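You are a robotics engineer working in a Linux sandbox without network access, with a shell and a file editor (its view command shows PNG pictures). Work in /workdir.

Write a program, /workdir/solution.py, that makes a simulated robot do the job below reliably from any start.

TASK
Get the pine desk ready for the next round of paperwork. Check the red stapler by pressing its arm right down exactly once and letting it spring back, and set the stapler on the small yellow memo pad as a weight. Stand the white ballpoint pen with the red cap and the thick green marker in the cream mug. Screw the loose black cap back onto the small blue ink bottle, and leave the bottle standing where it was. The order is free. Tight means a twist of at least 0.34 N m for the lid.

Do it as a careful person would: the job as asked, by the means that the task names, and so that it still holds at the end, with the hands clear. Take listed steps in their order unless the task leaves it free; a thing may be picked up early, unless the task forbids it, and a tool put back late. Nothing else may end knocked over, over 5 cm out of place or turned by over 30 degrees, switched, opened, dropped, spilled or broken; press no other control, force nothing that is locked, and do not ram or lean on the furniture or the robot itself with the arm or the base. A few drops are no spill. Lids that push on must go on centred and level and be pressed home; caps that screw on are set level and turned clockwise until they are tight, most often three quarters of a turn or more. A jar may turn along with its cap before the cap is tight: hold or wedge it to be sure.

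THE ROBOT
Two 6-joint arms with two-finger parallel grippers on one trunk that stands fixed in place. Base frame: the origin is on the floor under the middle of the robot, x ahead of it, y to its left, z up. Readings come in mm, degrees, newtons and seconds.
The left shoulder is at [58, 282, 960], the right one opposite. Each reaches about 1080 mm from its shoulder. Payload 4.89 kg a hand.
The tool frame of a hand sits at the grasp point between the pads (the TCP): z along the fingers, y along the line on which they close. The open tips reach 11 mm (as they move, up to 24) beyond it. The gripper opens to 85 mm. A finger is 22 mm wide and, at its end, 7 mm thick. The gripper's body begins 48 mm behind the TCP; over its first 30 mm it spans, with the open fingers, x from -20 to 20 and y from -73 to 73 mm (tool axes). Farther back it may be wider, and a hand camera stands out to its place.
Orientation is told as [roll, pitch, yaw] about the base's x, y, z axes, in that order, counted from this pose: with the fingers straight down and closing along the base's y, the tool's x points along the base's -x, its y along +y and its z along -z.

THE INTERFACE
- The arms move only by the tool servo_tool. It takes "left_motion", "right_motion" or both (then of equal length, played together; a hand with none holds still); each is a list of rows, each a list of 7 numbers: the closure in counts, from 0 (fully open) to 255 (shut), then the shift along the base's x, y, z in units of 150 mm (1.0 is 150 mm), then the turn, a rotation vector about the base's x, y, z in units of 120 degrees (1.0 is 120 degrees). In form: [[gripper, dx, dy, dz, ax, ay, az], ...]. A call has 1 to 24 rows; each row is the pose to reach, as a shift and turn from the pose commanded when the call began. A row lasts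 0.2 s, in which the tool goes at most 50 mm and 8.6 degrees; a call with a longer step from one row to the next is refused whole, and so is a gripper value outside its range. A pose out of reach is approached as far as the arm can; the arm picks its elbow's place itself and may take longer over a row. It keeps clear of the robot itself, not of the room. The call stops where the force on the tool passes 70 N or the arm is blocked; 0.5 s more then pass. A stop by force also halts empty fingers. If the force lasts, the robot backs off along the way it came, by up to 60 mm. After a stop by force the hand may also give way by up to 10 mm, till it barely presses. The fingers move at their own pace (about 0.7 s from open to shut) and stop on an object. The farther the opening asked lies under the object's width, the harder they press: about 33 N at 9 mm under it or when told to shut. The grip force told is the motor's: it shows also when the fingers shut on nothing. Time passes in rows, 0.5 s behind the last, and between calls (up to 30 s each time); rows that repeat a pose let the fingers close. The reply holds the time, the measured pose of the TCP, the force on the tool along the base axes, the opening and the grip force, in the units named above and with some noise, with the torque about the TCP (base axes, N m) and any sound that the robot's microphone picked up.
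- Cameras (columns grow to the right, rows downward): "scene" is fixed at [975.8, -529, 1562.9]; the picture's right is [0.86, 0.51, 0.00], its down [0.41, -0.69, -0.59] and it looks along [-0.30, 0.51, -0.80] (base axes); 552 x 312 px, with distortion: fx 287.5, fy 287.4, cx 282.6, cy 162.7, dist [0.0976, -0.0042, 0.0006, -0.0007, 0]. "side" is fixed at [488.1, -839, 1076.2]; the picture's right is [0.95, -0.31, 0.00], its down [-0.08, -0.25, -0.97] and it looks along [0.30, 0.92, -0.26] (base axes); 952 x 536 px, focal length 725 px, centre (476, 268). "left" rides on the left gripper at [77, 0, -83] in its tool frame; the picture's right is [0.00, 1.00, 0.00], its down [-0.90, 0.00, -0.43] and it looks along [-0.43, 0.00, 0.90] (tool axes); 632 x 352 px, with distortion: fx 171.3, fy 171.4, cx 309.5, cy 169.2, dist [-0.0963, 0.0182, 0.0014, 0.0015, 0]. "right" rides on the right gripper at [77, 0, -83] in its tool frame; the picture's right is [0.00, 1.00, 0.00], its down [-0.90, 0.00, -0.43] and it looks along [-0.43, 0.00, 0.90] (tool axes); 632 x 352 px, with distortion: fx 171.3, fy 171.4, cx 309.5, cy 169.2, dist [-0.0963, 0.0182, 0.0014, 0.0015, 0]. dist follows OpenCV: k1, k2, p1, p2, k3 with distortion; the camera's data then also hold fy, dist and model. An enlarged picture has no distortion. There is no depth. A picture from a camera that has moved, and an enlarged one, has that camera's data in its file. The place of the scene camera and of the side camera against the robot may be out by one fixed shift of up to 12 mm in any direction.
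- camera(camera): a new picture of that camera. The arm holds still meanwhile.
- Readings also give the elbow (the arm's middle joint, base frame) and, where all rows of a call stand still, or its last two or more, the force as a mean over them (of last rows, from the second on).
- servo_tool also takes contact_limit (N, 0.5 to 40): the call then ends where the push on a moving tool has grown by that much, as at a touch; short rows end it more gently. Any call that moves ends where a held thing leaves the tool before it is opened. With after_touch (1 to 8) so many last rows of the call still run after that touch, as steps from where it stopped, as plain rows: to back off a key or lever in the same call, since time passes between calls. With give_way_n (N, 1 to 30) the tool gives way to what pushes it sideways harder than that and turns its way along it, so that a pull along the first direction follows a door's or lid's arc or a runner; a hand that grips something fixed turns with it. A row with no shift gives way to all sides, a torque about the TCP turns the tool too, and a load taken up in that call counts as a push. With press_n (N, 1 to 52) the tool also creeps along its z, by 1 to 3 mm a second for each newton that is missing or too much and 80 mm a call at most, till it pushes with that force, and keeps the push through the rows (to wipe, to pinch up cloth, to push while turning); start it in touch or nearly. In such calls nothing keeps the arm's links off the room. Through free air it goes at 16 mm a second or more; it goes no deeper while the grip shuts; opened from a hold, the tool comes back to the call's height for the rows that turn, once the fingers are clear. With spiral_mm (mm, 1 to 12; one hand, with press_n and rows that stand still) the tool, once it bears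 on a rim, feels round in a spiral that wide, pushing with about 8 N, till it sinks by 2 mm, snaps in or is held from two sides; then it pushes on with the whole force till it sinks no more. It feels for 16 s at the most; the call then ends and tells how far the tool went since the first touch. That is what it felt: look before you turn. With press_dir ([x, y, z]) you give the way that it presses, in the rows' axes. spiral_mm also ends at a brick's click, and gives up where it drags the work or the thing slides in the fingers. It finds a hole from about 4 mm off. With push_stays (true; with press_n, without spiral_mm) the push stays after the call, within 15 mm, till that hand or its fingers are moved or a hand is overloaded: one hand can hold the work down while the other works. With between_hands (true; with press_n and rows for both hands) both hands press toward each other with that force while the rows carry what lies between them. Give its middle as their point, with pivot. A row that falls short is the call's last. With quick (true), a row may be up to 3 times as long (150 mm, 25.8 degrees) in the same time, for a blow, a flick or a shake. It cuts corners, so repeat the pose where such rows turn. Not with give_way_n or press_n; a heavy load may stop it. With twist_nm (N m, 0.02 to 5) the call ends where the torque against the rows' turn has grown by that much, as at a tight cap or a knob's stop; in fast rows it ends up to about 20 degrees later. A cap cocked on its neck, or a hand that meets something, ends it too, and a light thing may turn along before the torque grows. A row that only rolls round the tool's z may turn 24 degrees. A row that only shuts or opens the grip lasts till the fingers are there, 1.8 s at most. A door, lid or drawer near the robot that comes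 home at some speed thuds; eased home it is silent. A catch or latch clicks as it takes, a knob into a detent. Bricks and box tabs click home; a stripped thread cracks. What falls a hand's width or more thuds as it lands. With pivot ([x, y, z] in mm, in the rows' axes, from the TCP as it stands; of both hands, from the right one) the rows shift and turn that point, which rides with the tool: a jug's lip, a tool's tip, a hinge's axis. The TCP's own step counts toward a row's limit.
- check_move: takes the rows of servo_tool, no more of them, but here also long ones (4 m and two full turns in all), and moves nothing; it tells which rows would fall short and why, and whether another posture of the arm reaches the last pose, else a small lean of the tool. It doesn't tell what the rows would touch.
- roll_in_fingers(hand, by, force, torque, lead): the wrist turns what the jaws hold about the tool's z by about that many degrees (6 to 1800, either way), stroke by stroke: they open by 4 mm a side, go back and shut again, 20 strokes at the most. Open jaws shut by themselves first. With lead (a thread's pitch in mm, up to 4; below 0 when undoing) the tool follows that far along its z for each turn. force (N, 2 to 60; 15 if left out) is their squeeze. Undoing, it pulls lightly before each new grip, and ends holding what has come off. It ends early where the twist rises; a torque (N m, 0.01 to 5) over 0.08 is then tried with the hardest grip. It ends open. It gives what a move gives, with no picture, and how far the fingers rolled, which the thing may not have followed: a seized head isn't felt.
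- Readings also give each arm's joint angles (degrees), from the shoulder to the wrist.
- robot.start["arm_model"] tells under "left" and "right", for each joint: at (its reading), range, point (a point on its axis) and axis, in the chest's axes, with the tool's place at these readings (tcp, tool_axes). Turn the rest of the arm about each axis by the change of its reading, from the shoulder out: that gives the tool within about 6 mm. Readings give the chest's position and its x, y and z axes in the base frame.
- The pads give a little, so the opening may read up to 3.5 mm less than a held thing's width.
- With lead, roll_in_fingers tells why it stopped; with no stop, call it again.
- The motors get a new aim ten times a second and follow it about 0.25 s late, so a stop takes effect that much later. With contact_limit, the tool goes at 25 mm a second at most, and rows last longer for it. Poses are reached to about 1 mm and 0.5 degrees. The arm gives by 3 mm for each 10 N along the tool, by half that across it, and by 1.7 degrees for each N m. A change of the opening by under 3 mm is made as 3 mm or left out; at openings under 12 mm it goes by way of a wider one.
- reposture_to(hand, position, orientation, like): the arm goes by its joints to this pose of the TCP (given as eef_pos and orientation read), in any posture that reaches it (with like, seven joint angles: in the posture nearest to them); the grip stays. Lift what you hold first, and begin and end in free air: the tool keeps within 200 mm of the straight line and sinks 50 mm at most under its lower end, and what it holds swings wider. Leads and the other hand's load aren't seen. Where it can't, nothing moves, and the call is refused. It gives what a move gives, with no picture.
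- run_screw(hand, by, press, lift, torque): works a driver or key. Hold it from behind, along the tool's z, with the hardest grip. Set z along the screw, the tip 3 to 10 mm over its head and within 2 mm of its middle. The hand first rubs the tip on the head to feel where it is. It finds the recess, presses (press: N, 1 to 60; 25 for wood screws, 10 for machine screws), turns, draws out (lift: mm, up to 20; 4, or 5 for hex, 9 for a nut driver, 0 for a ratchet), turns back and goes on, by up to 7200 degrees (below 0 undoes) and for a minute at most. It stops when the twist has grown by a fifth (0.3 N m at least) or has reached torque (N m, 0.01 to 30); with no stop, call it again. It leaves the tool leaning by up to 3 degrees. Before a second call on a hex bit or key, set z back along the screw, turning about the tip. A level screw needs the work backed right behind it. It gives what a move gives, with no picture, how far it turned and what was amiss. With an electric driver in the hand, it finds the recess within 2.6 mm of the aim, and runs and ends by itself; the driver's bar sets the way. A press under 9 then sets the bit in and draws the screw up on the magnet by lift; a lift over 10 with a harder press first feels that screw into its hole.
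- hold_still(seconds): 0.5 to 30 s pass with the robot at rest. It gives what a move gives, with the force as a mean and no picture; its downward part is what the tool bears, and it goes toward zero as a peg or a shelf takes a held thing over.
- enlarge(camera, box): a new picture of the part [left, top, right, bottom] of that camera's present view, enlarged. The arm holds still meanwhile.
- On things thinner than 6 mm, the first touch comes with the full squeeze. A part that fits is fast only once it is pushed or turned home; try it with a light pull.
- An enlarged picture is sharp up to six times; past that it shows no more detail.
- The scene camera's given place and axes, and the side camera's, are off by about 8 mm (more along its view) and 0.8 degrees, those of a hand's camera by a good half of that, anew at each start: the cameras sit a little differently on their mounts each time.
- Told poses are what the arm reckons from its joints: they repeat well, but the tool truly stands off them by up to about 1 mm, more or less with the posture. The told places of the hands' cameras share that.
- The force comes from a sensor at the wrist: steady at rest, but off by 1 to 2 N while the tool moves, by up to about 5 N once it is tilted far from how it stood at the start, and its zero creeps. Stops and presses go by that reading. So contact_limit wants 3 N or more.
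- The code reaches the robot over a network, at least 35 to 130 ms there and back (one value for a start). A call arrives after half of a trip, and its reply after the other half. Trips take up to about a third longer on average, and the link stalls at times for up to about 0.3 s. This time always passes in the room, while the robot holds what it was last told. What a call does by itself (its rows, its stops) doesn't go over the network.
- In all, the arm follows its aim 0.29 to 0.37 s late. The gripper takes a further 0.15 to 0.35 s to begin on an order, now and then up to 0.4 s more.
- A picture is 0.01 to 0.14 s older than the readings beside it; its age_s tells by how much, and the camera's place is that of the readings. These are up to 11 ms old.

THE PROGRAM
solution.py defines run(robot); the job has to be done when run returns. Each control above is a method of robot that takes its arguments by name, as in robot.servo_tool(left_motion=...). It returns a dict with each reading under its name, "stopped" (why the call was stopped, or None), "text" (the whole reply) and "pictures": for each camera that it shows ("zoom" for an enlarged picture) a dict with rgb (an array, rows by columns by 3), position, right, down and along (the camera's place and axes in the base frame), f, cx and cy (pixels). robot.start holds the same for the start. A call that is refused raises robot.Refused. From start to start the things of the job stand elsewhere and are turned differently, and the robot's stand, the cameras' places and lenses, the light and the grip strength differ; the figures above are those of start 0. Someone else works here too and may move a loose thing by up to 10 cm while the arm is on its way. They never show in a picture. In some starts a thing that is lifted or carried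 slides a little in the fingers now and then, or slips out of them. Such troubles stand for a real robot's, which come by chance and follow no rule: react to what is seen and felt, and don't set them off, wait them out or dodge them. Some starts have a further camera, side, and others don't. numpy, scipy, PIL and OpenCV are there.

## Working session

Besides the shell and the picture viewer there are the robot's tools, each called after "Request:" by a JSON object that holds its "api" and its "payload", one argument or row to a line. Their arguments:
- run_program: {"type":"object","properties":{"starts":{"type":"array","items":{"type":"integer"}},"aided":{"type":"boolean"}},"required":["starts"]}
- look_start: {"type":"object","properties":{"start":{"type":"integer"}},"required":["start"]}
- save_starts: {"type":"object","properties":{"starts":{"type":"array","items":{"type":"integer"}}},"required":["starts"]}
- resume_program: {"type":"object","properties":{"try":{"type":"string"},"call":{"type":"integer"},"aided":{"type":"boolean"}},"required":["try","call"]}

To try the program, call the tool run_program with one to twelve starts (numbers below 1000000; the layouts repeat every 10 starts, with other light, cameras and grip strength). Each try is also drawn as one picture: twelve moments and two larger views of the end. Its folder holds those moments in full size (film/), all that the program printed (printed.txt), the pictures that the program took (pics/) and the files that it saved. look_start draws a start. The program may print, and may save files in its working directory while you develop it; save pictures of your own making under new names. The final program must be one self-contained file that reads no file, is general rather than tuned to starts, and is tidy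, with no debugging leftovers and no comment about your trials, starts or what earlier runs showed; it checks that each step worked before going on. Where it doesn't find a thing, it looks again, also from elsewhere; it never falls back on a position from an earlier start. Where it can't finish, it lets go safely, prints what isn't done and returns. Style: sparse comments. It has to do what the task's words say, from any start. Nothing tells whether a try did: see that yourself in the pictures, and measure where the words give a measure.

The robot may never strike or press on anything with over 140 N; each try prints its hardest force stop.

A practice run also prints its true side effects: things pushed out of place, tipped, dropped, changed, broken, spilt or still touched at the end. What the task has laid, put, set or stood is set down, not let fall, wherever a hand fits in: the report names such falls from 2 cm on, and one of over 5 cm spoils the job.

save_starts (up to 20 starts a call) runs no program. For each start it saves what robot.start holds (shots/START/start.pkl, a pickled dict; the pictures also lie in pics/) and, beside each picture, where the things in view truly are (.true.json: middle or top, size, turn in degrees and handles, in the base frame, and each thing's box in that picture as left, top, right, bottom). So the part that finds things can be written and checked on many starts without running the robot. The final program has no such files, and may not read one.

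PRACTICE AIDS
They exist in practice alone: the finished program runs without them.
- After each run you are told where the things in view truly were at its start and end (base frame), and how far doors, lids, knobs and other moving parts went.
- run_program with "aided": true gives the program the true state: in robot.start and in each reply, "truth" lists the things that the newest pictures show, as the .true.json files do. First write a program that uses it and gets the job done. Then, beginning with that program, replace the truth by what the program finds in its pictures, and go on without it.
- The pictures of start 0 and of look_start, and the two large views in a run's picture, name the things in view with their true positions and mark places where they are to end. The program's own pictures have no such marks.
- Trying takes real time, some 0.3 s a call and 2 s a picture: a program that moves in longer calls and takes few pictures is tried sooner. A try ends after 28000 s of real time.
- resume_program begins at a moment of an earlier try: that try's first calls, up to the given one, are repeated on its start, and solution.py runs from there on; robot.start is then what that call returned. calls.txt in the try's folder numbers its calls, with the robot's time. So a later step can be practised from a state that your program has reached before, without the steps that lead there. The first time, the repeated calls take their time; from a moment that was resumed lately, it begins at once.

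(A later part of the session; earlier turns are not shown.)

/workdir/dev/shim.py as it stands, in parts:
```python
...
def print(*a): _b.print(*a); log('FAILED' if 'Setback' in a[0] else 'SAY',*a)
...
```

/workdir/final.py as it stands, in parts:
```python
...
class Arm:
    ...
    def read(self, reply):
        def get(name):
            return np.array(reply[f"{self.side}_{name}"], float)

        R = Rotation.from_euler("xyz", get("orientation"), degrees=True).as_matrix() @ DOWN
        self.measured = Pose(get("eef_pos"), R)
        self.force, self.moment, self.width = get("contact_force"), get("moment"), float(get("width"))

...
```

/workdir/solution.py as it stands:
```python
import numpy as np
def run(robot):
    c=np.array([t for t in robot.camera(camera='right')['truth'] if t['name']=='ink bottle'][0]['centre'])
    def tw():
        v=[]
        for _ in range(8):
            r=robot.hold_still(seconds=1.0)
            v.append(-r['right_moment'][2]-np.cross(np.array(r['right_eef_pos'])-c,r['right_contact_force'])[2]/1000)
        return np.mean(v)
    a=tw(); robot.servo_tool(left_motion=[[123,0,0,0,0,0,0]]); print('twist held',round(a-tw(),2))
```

Request:
{"api": "resume_program", "payload": {
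  "try": "041_start62",
  "call": 112,
  "aided": true
}}

```text
start 62: the program ran to its end; ended at 220 s after 18 calls; force stops 0; side effects: ink bottle n1 is still touched; picture: runs/045_start62/film.png
truly, at the start (base frame, mm): stapler arm middle [905.0, -22.0, 785.0], turned to -0.0 degrees (shut 0.0, open 7.0); stapler middle [911.0, -22.0, 765.0], turned -93.0 degrees; memo pad middle [941.0, 146.0, 752.0], turned -93.0 degrees; ballpoint pen middle [795.0, -125.0, 753.0], turned 87.0 degrees; mug top [840.0, -219.0, 755.0], turned -93.0 degrees; marker middle [817.0, -610.0, 755.0], turned 70.0 degrees; ink bottle middle [898.0, 385.0, 775.0], turned -133.0 degrees; mug middle [839.0, -236.0, 796.0], turned -93.0 degrees; lid middle [809.0, 114.0, 754.0], turned -93.0 degrees; blue phone stand back rest middle [1029.0, -315.0, 798.0], turned to 27.0 degrees (shut 10.0, open 84.0)
truly, at the end (base frame, mm): stapler arm middle [905.0, -22.0, 785.0], turned to -0.0 degrees (shut 0.0, open 7.0); stapler middle [911.0, -22.0, 765.0], turned -93.0 degrees; memo pad middle [941.0, 146.0, 752.0], turned -93.0 degrees; ballpoint pen middle [795.0, -125.0, 753.0], turned 87.0 degrees; mug top [840.0, -219.0, 755.0], turned -93.0 degrees; marker middle [817.0, -610.0, 755.0], turned 70.0 degrees; ink bottle middle [816.0, 296.0, 775.0], turned -140.0 degrees; lid middle [816.0, 296.0, 799.0], turned 61.0 degrees; green phone stand back rest middle [1051.0, 227.0, 798.0], turned to 27.0 degrees (shut 10.0, open 84.0); green phone stand middle [1051.0, 227.0, 755.0], turned -93.0 degrees; pine desk left first drawer middle [991.0, 474.0, 623.0], slid to 0.0 (shut 0.0, open 400.0); keyboard control key middle [1091.0, 169.0, 768.0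], slid to -0.0 (shut 0.0, open 3.0); tape dispenser middle [871.0, 615.0, 780.0], turned 177.0 degrees; keyboard shift key middle [1112.0, 165.0, 768.0], slid to -0.0 (shut 0.0, open 3.0); blank sheet middle [1129.0, 402.0, 749.0], its own corners [[1015.0, 260.0, 749.0], [1225.0, 248.0, 749.0], [1242.0, 544.0, 748.0], [1033.0, 557.0, 748.0]], 100% lying open; blank sheet middle [1131.0, 406.0, 749.0], its own corners [[1014.0, 267.0, 749.0], [1223.0, 249.0, 749.0], [1248.0, 545.0, 749.0], [1039.0, 563.0, 749.0]], 100% lying open
truly, parts that move: stapler arm turns from 0 (shut) to 7 (open) degrees: -0 at the start, -0 to -0 on the way, -0 at the end; blue phone stand back rest turns from 10 (shut) to 84 (open) degrees: 27 at the start, 27 to 27 on the way, 27 at the end; mouse left button slides from 0 (shut) to 2 (open) mm: -0 at the start, -0 to -0 on the way, -0 at the end; mouse right button slides from 0 (shut) to 2 (open) mm: -0 at the start, -0 to -0 on the way, -0 at the end; keyboard number pad zero key slides from 0 (shut) to 3 (open) mm: -0 at the start, -0 to -0 on the way, -0 at the end; keyboard number pad three key slides from 0 (shut) to 3 (open) mm: -0 at the start, -0 to -0 on the way, -0 at the end; keyboard number pad two key slides from 0 (shut) to 3 (open) mm: -0 at the start, -0 to -0 on the way, -0 at the end; keyboard right key slides from 0 (shut) to 3 (open) mm: -0 at the start, -0 to -0 on the way, -0 at the end
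twist held 0.51
```

Request:
{"api": "resume_program", "payload": {
  "try": "041_start63",
  "call": 114,
  "aided": true
}}

```text
start 63: the program ran to its end; ended at 220 s after 18 calls; force stops 0; side effects: ink bottle n1 is still touched; picture: runs/046_start63/film.png
truly, at the start (base frame, mm): stapler arm middle [882.0, -78.0, 780.0], turned to -0.0 degrees (shut 0.0, open 7.0); stapler middle [888.0, -79.0, 760.0], turned -97.0 degrees; memo pad middle [928.0, 87.0, 747.0], turned -97.0 degrees; ballpoint pen middle [766.0, -175.0, 748.0], turned 83.0 degrees; mug top [806.0, -271.0, 750.0], turned -97.0 degrees; marker middle [815.0, -573.0, 750.0], turned 9.0 degrees; ink bottle middle [834.0, 265.0, 770.0], turned -176.0 degrees; lid middle [794.0, 63.0, 749.0], turned -97.0 degrees; mug middle [803.0, -289.0, 791.0], turned -97.0 degrees
truly, at the end (base frame, mm): stapler arm middle [882.0, -78.0, 780.0], turned to -0.0 degrees (shut 0.0, open 7.0); stapler middle [888.0, -79.0, 760.0], turned -97.0 degrees; memo pad middle [928.0, 87.0, 747.0], turned -97.0 degrees; ballpoint pen middle [766.0, -175.0, 748.0], turned 83.0 degrees; mug top [806.0, -271.0, 750.0], turned -97.0 degrees; marker middle [815.0, -573.0, 750.0], turned 9.0 degrees; ink bottle middle [837.0, 254.0, 770.0], turned -178.0 degrees; lid middle [836.0, 254.0, 794.0], turned 91.0 degrees; green phone stand middle [1043.0, 161.0, 750.0], turned -97.0 degrees; green phone stand back rest middle [1042.0, 162.0, 793.0], turned to 27.0 degrees (shut 10.0, open 84.0); pine desk left first drawer middle [996.0, 412.0, 617.0], slid to 0.0 (shut 0.0, open 400.0); keyboard control key middle [1079.0, 102.0, 763.0], slid to -0.0 (shut 0.0, open 3.0); magnifier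 light switch middle [1084.0, 414.0, 763.0], slid to 0.0 (shut 0.0, open 12.0); keyboard shift key middle [1099.0, 96.0, 763.0], slid to -0.0 (shut 0.0, open 3.0); tape dispenser middle [885.0, 560.0, 775.0], turned 173.0 degrees; blank sheet middle [1130.0, 332.0, 743.0], its own corners [[1009.0, 197.0, 743.0], [1217.0, 173.0, 743.0], [1252.0, 468.0, 743.0], [1043.0, 492.0, 743.0]], 100% lying open
truly, parts that move: stapler arm turns from 0 (shut) to 7 (open) degrees: -0 at the start, -0 to -0 on the way, -0 at the end; blue phone stand back rest turns from 10 (shut) to 84 (open) degrees: 27 at the start, 27 to 27 on the way, 27 at the end; mouse left button slides from 0 (shut) to 2 (open) mm: -0 at the start, -0 to -0 on the way, -0 at the end; mouse right button slides from 0 (shut) to 2 (open) mm: -0 at the start, -0 to -0 on the way, -0 at the end; memo holder jaw turns from 0 (shut) to 25 (open) degrees: -0 at the start, -0 to -0 on the way, -0 at the end; answering machine page key slides from 0 (shut) to 2 (open) mm: -0 at the start, -0 to -0 on the way, -0 at the end; keyboard number pad zero key slides from 0 (shut) to 3 (open) mm: -0 at the start, -0 to -0 on the way, -0 at the end; keyboard right key slides from 0 (shut) to 3 (open) mm: -0 at the start, -0 to -0 on the way, -0 at the end
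twist held 0.46
```

Request:
{"api": "resume_program", "payload": {
  "try": "041_start64",
  "call": 116,
  "aided": true
}}

```text
start 64: the program ran to its end; ended at 216 s after 18 calls; force stops 0; side effects: ink bottle n1 is still touched; picture: runs/047_start64/film.png
truly, at the start (base frame, mm): stapler arm middle [886.0, -35.0, 792.0], turned to -0.0 degrees (shut 0.0, open 7.0); stapler middle [893.0, -35.0, 773.0], turned -91.0 degrees; memo pad middle [917.0, 135.0, 760.0], turned -91.0 degrees; ballpoint pen middle [780.0, -141.0, 760.0], turned 89.0 degrees; mug top [828.0, -233.0, 763.0], turned -91.0 degrees; marker middle [744.0, -610.0, 763.0], turned -18.0 degrees; ink bottle middle [802.0, 390.0, 782.0], turned -75.0 degrees; mug middle [827.0, -251.0, 803.0], turned -91.0 degrees; blue phone stand back rest middle [1020.0, -323.0, 806.0], turned to 27.0 degrees (shut 10.0, open 84.0); blue phone stand middle [1021.0, -323.0, 763.0], turned -106.0 degrees; memory stick middle [810.0, -448.0, 641.0], turned -91.0 degrees; keyboard number pad zero key middle [1057.0, -187.0, 776.0], slid to -0.0 (shut 0.0, open 3.0); lid middle [786.0, 98.0, 761.0], turned -91.0 degrees; keyboard number pad three key middle [1075.0, -225.0, 776.0], slid to -0.0 (shut 0.0, open 3.0); keyboard right key middle [1058.0, -152.0, 776.0], slid to -0.0 (shut 0.0, open 3.0); keyboard number pad two key middle [1075.0, -206.0, 776.0], slid to -0.0 (shut 0.0, open 3.0)
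truly, at the end (base frame, mm): stapler arm middle [886.0, -35.0, 792.0], turned to -0.0 degrees (shut 0.0, open 7.0); stapler middle [893.0, -35.0, 773.0], turned -91.0 degrees; memo pad middle [917.0, 135.0, 760.0], turned -91.0 degrees; ballpoint pen middle [780.0, -141.0, 760.0], turned 89.0 degrees; mug top [828.0, -233.0, 763.0], turned -91.0 degrees; marker middle [744.0, -610.0, 763.0], turned -18.0 degrees; ink bottle middle [774.0, 317.0, 782.0], turned -85.0 degrees; lid middle [774.0, 317.0, 807.0], turned 57.0 degrees; green phone stand middle [1024.0, 219.0, 763.0], turned -91.0 degrees; green phone stand back rest middle [1023.0, 219.0, 806.0], turned to 27.0 degrees (shut 10.0, open 84.0); tape dispenser middle [830.0, 601.0, 787.0], turned 179.0 degrees; pine desk left first drawer middle [954.0, 464.0, 630.0], slid to 0.0 (shut 0.0, open 400.0); letter middle [972.0, 570.0, 809.0], turned -1.0 degrees; tape roll middle [831.0, 638.0, 796.0], turned -91.0 degrees; letter middle [972.0, 580.0, 817.0], turned -1.0 degrees; letter middle [973.0, 590.0, 824.0], turned -1.0 degrees
truly, parts that move: stapler arm turns from 0 (shut) to 7 (open) degrees: -0 at the start, -0 to -0 on the way, -0 at the end; blue phone stand back rest turns from 10 (shut) to 84 (open) degrees: 27 at the start, 27 to 27 on the way, 27 at the end; keyboard number pad zero key slides from 0 (shut) to 3 (open) mm: -0 at the start, -0 to -0 on the way, -0 at the end; keyboard number pad three key slides from 0 (shut) to 3 (open) mm: -0 at the start, -0 to -0 on the way, -0 at the end; keyboard right key slides from 0 (shut) to 3 (open) mm: -0 at the start, -0 to -0 on the way, -0 at the end; keyboard number pad two key slides from 0 (shut) to 3 (open) mm: -0 at the start, -0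 to -0 on the way, -0 at the end; keyboard down key slides from 0 (shut) to 3 (open) mm: -0 at the start, -0 to -0 on the way, -0 at the end; mouse left button slides from 0 (shut) to 2 (open) mm: -0 at the start, -0 to -0 on the way, -0 at the end
twist held 0.44
```

Request:
{"api": "resume_program", "payload": {
  "try": "041_start65",
  "call": 116,
  "aided": true
}}

```text
start 65: the program ran to its end; ended at 232 s after 18 calls; force stops 0; side effects: ink bottle n1 is still touched; picture: runs/048_start65/film.png
truly, at the start (base frame, mm): stapler arm middle [848.0, 122.0, 784.0], turned to -0.0 degrees (shut 0.0, open 7.0); stapler middle [854.0, 123.0, 764.0], turned -85.0 degrees; memo pad middle [859.0, 294.0, 751.0], turned -85.0 degrees; ballpoint pen middle [754.0, 5.0, 752.0], turned 95.0 degrees; mug top [812.0, -82.0, 754.0], turned -85.0 degrees; marker middle [940.0, -311.0, 754.0], turned 173.0 degrees; ink bottle middle [723.0, 398.0, 774.0], turned -110.0 degrees; lid middle [733.0, 243.0, 753.0], turned -85.0 degrees; mug middle [813.0, -99.0, 795.0], turned -85.0 degrees; green phone stand back rest middle [955.0, 390.0, 797.0], turned to 27.0 degrees (shut 10.0, open 84.0)
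truly, at the end (base frame, mm): stapler arm middle [848.0, 122.0, 784.0], turned to -0.0 degrees (shut 0.0, open 7.0); stapler middle [854.0, 123.0, 764.0], turned -85.0 degrees; memo pad middle [859.0, 294.0, 751.0], turned -85.0 degrees; ballpoint pen middle [754.0, 5.0, 752.0], turned 95.0 degrees; mug top [812.0, -82.0, 754.0], turned -85.0 degrees; marker middle [940.0, -311.0, 754.0], turned 173.0 degrees; ink bottle middle [752.0, 254.0, 774.0], turned -116.0 degrees; lid middle [752.0, 254.0, 798.0], turned 94.0 degrees; green phone stand back rest middle [955.0, 390.0, 797.0], turned to 27.0 degrees (shut 10.0, open 84.0); green phone stand middle [956.0, 390.0, 754.0], turned -85.0 degrees; keyboard control key middle [1004.0, 339.0, 767.0], slid to -0.0 (shut 0.0, open 3.0); keyboard space key middle [1014.0, 224.0, 767.0], slid to -0.0 (shut 0.0, open 3.0); keyboard x key middle [1029.0, 288.0, 767.0], slid to -0.0 (shut 0.0, open 3.0); keyboard z key middle [1027.0, 307.0, 767.0], slid to -0.0 (shut 0.0, open 3.0); keyboard c key middle [1031.0, 269.0, 767.0], slid to -0.0 (shut 0.0, open 3.0); keyboard v key middle [1032.0, 250.0, 767.0], slid to -0.0 (shut 0.0, open 3.0)
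truly, parts that move: stapler arm turns from 0 (shut) to 7 (open) degrees: -0 at the start, -0 to -0 on the way, -0 at the end; green phone stand back rest turns from 10 (shut) to 84 (open) degrees: 27 at the start, 27 to 27 on the way, 27 at the end; pine desk right first drawer slides from 0 (shut) to 400 (open) mm: 0 at the start, 0 to 0 on the way, 0 at the end; mouse right button slides from 0 (shut) to 2 (open) mm: -0 at the start, -0 to -0 on the way, -0 at the end; mouse left button slides from 0 (shut) to 2 (open) mm: -0 at the start, -0 to -0 on the way, -0 at the end; memo holder jaw turns from 0 (shut) to 25 (open) degrees: -0 at the start, -0 to -0 on the way, -0 at the end; blue phone stand back rest turns from 10 (shut) to 84 (open) degrees: 27 at the start, 27 to 27 on the way, 27 at the end; keyboard number pad zero key slides from 0 (shut) to 3 (open) mm: -0 at the start, -0 to -0 on the way, -0 at the end
twist held 0.57
```

Request:
{"api": "resume_program", "payload": {
  "try": "041_start66",
  "call": 140,
  "aided": true
}}

```text
start 66: the program ran to its end; ended at 261 s after 18 calls; force stops 0; side effects: ink bottle n1 was pushed out of place; ink bottle n1 is still touched; picture: runs/049_start66/film.png
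truly, at the start (base frame, mm): stapler arm middle [907.0, -30.0, 796.0], turned to -0.0 degrees (shut 0.0, open 7.0); stapler middle [913.0, -30.0, 777.0], turned -94.0 degrees; memo pad middle [946.0, 138.0, 764.0], turned -94.0 degrees; ballpoint pen middle [794.0, -130.0, 764.0], turned 86.0 degrees; mug top [837.0, -225.0, 767.0], turned -94.0 degrees; marker middle [885.0, -394.0, 767.0], turned -126.0 degrees; ink bottle middle [946.0, 352.0, 786.0], turned -72.0 degrees; mug middle [836.0, -243.0, 807.0], turned -94.0 degrees
truly, at the end (base frame, mm): stapler arm middle [907.0, -30.0, 796.0], turned to -0.0 degrees (shut 0.0, open 7.0); stapler middle [913.0, -30.0, 777.0], turned -94.0 degrees; memo pad middle [946.0, 138.0, 764.0], turned -94.0 degrees; ballpoint pen middle [794.0, -130.0, 764.0], turned 86.0 degrees; mug top [837.0, -225.0, 767.0], turned -94.0 degrees; marker middle [885.0, -394.0, 767.0], turned -126.0 degrees; ink bottle middle [817.0, 274.0, 786.0], turned -83.0 degrees; lid middle [817.0, 274.0, 811.0], turned 53.0 degrees; green phone stand middle [1057.0, 216.0, 767.0], turned -94.0 degrees; green phone stand back rest middle [1057.0, 216.0, 810.0], turned to 27.0 degrees (shut 10.0, open 84.0); keyboard control key middle [1096.0, 158.0, 780.0], slid to -0.0 (shut 0.0, open 3.0); pine desk left first drawer middle [1001.0, 464.0, 634.0], slid to 0.0 (shut 0.0, open 400.0); keyboard shift key middle [1117.0, 153.0, 780.0], slid to -0.0 (shut 0.0, open 3.0); keyboard z key middle [1114.0, 122.0, 780.0], slid to -0.0 (shut 0.0, open 3.0); tape dispenser middle [884.0, 608.0, 791.0], turned 176.0 degrees; keyboard x key middle [1113.0, 103.0, 780.0], slid to -0.0 (shut 0.0, open 3.0)
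truly, parts that move: stapler arm turns from 0 (shut) to 7 (open) degrees: -0 at the start, -0 to -0 on the way, -0 at the end; blue phone stand back rest turns from 10 (shut) to 84 (open) degrees: 27 at the start, 27 to 27 on the way, 27 at the end; mouse left button slides from 0 (shut) to 2 (open) mm: -0 at the start, -0 to -0 on the way, -0 at the end; mouse right button slides from 0 (shut) to 2 (open) mm: -0 at the start, -0 to -0 on the way, -0 at the end; memo holder jaw turns from 0 (shut) to 25 (open) degrees: -0 at the start, -0 to -0 on the way, -0 at the end; keyboard number pad zero key slides from 0 (shut) to 3 (open) mm: -0 at the start, -0 to -0 on the way, -0 at the end; keyboard number pad two key slides from 0 (shut) to 3 (open) mm: -0 at the start, -0 to -0 on the way, -0 at the end; keyboard right key slides from 0 (shut) to 3 (open) mm: -0 at the start, -0 to -0 on the way, -0 at the end
twist held 0.46
```

Request:
{"api": "resume_program", "payload": {
  "try": "041_start67",
  "call": 116,
  "aided": true
}}

```text
start 67: the program ran to its end; ended at 224 s after 18 calls; force stops 0; side effects: ink bottle n1 is still touched; picture: runs/050_start67/film.png
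truly, at the start (base frame, mm): stapler arm middle [848.0, -38.0, 779.0], turned to -0.0 degrees (shut 0.0, open 7.0); stapler middle [854.0, -38.0, 759.0], turned -92.0 degrees; memo pad middle [881.0, 131.0, 746.0], turned -92.0 degrees; ballpoint pen middle [740.0, -143.0, 747.0], turned 88.0 degrees; mug top [786.0, -236.0, 749.0], turned -92.0 degrees; marker middle [750.0, -603.0, 750.0], turned -40.0 degrees; ink bottle middle [749.0, 379.0, 769.0], turned 104.0 degrees; mug middle [785.0, -254.0, 790.0], turned -92.0 degrees; lid middle [749.0, 96.0, 748.0], turned -92.0 degrees; blue phone stand back rest middle [977.0, -328.0, 793.0], turned to 27.0 degrees (shut 10.0, open 84.0); green phone stand back rest middle [989.0, 213.0, 793.0], turned to 27.0 degrees (shut 10.0, open 84.0)
truly, at the end (base frame, mm): stapler arm middle [848.0, -38.0, 779.0], turned to -0.0 degrees (shut 0.0, open 7.0); stapler middle [854.0, -38.0, 759.0], turned -92.0 degrees; memo pad middle [881.0, 131.0, 746.0], turned -92.0 degrees; ballpoint pen middle [740.0, -143.0, 747.0], turned 88.0 degrees; mug top [786.0, -236.0, 749.0], turned -92.0 degrees; marker middle [750.0, -603.0, 750.0], turned -40.0 degrees; ink bottle middle [794.0, 295.0, 769.0], turned 95.0 degrees; lid middle [794.0, 295.0, 794.0], turned 121.0 degrees; green phone stand middle [989.0, 213.0, 749.0], turned -92.0 degrees; green phone stand back rest middle [989.0, 213.0, 793.0], turned to 27.0 degrees (shut 10.0, open 84.0); pine desk left first drawer middle [924.0, 459.0, 617.0], slid to 0.0 (shut 0.0, open 400.0); keyboard control key middle [1030.0, 157.0, 762.0], slid to -0.0 (shut 0.0, open 3.0); blank sheet middle [1063.0, 390.0, 743.0], its own corners [[953.0, 246.0, 743.0], [1162.0, 238.0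, 743.0], [1174.0, 535.0, 743.0], [965.0, 543.0, 743.0]], 100% lying open; blank sheet middle [1066.0, 394.0, 743.0], its own corners [[951.0, 253.0, 743.0], [1160.0, 239.0, 743.0], [1180.0, 536.0, 743.0], [971.0, 550.0, 743.0]], 100% lying open; keyboard shift key middle [1051.0, 153.0, 762.0], slid to -0.0 (shut 0.0, open 3.0); letter middle [943.0, 565.0, 796.0], turned -2.0 degrees
truly, parts that move: stapler arm turns from 0 (shut) to 7 (open) degrees: -0 at the start, -0 to -0 on the way, -0 at the end; blue phone stand back rest turns from 10 (shut) to 84 (open) degrees: 27 at the start, 27 to 27 on the way, 27 at the end; green phone stand back rest turns from 10 (shut) to 84 (open) degrees: 27 at the start, 27 to 27 on the way, 27 at the end; mouse left button slides from 0 (shut) to 2 (open) mm: -0 at the start, -0 to -0 on the way, -0 at the end; mouse right button slides from 0 (shut) to 2 (open) mm: -0 at the start, -0 to -0 on the way, -0 at the end; memo holder jaw turns from 0 (shut) to 25 (open) degrees: -0 at the start, -0 to -0 on the way, -0 at the end; keyboard number pad zero key slides from 0 (shut) to 3 (open) mm: -0 at the start, -0 to -0 on the way, -0 at the end; keyboard number pad three key slides from 0 (shut) to 3 (open) mm: -0 at the start, -0 to -0 on the way, -0 at the end
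twist held 0.49
```

Request:
{"api": "resume_program", "payload": {
  "try": "041_start69",
  "call": 116,
  "aided": true
}}

```text
start 69: the program ran to its end; ended at 226 s after 18 calls; force stops 0; side effects: ink bottle n1 is still touched; picture: runs/051_start69/film.png
truly, at the start (base frame, mm): stapler arm middle [871.0, 24.0, 796.0], turned to -0.0 degrees (shut 0.0, open 7.0); stapler middle [877.0, 24.0, 777.0], turned -93.0 degrees; memo pad middle [906.0, 193.0, 764.0], turned -93.0 degrees; ballpoint pen middle [762.0, -79.0, 764.0], turned 87.0 degrees; mug top [808.0, -173.0, 767.0], turned -93.0 degrees; marker middle [743.0, -536.0, 767.0], turned 71.0 degrees; ink bottle middle [887.0, 413.0, 786.0], turned -44.0 degrees; mug middle [807.0, -191.0, 807.0], turned -93.0 degrees; lid middle [774.0, 159.0, 765.0], turned -93.0 degrees
truly, at the end (base frame, mm): stapler arm middle [871.0, 24.0, 796.0], turned to -0.0 degrees (shut 0.0, open 7.0); stapler middle [877.0, 24.0, 777.0], turned -93.0 degrees; memo pad middle [906.0, 193.0, 764.0], turned -93.0 degrees; ballpoint pen middle [762.0, -79.0, 764.0], turned 87.0 degrees; mug top [808.0, -173.0, 767.0], turned -93.0 degrees; marker middle [743.0, -536.0, 767.0], turned 71.0 degrees; ink bottle middle [793.0, 338.0, 786.0], turned -45.0 degrees; lid middle [793.0, 338.0, 811.0], turned 93.0 degrees; green phone stand back rest middle [1015.0, 275.0, 810.0], turned to 27.0 degrees (shut 10.0, open 84.0); green phone stand middle [1015.0, 275.0, 767.0], turned -93.0 degrees; keyboard control key middle [1055.0, 217.0, 780.0], slid to -0.0 (shut 0.0, open 3.0); pine desk left first drawer middle [952.0, 521.0, 634.0], slid to 0.0 (shut 0.0, open 400.0); magnifier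 light switch middle [1040.0, 529.0, 780.0], slid to 0.0 (shut 0.0, open 12.0); keyboard shift key middle [1076.0, 213.0, 780.0], slid to -0.0 (shut 0.0, open 3.0); blank sheet middle [1091.0, 451.0, 760.0], its own corners [[979.0, 308.0, 760.0], [1188.0, 297.0, 760.0], [1203.0, 594.0, 760.0], [993.0, 605.0, 760.0]], 100% lying open; blank sheet middle [1093.0, 455.0, 761.0], its own corners [[977.0, 315.0, 761.0], [1187.0, 299.0, 761.0], [1209.0, 595.0, 760.0], [1000.0, 611.0, 760.0]], 100% lying open
truly, parts that move: stapler arm turns from 0 (shut) to 7 (open) degrees: -0 at the start, -0 to -0 on the way, -0 at the end; blue phone stand back rest turns from 10 (shut) to 84 (open) degrees: 27 at the start, 27 to 27 on the way, 27 at the end; memo holder jaw turns from 0 (shut) to 25 (open) degrees: -0 at the start, -0 to -0 on the way, -0 at the end; pine desk right first drawer slides from 0 (shut) to 400 (open) mm: 0 at the start, 0 to 0 on the way, 0 at the end; keyboard number pad three key slides from 0 (shut) to 3 (open) mm: -0 at the start, -0 to -0 on the way, -0 at the end; keyboard number pad zero key slides from 0 (shut) to 3 (open) mm: -0 at the start, -0 to -0 on the way, -0 at the end; keyboard number pad two key slides from 0 (shut) to 3 (open) mm: -0 at the start, -0 to -0 on the way, -0 at the end; answering machine page key slides from 0 (shut) to 2 (open) mm: -0 at the start, -0 to -0 on the way, -0 at the end
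twist held 0.59
```

```bash
cd /workdir && cp final.py solution.py && cmp final.py solution.py && echo restored && python -c "import ast;ast.parse(open('solution.py').read());import solution;print('imports ok', callable(solution.run))"; grep -nE "open\(|pickle|imwrite|\.save|truth|os\.|TODO|debug" solution.py; echo ---; grep -nE "print\(" solution.py; echo ---; grep -nE "#" solution.py; python -m pyflakes solution.py 2>&1 | head
```

```text
restored
imports ok True
---
1260:                print(f"Setback: {why}")
1281:    print("\n".join(f"Not done: {goal}" for goal in undone) or "The desk is ready.")
---
364:# parts: convex pieces with their colours (None: any). A thing is noticed by a patch of its colour that is at least
365:# core in radius and lies about its anchor; it is tried in so many turns and has to score at least least.
661:# Should they slide in the fingers, the stapler still clears the pad, and the bottle comes to stand between them.
664:# grip: the tool's pose in the frame of the thing, which was taken up at origin
1058:        reached = dab(5 * pose.R[:, 1])  # well off centre, to feel the rim's height
1122:            if twist >= TIGHT or firm_steps == 5:  # a weak grip slips before the twist gets any higher
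1277:        for _ in range(2):  # the second round sees to it that everything still holds
python3.13: No module named pyflakes
```

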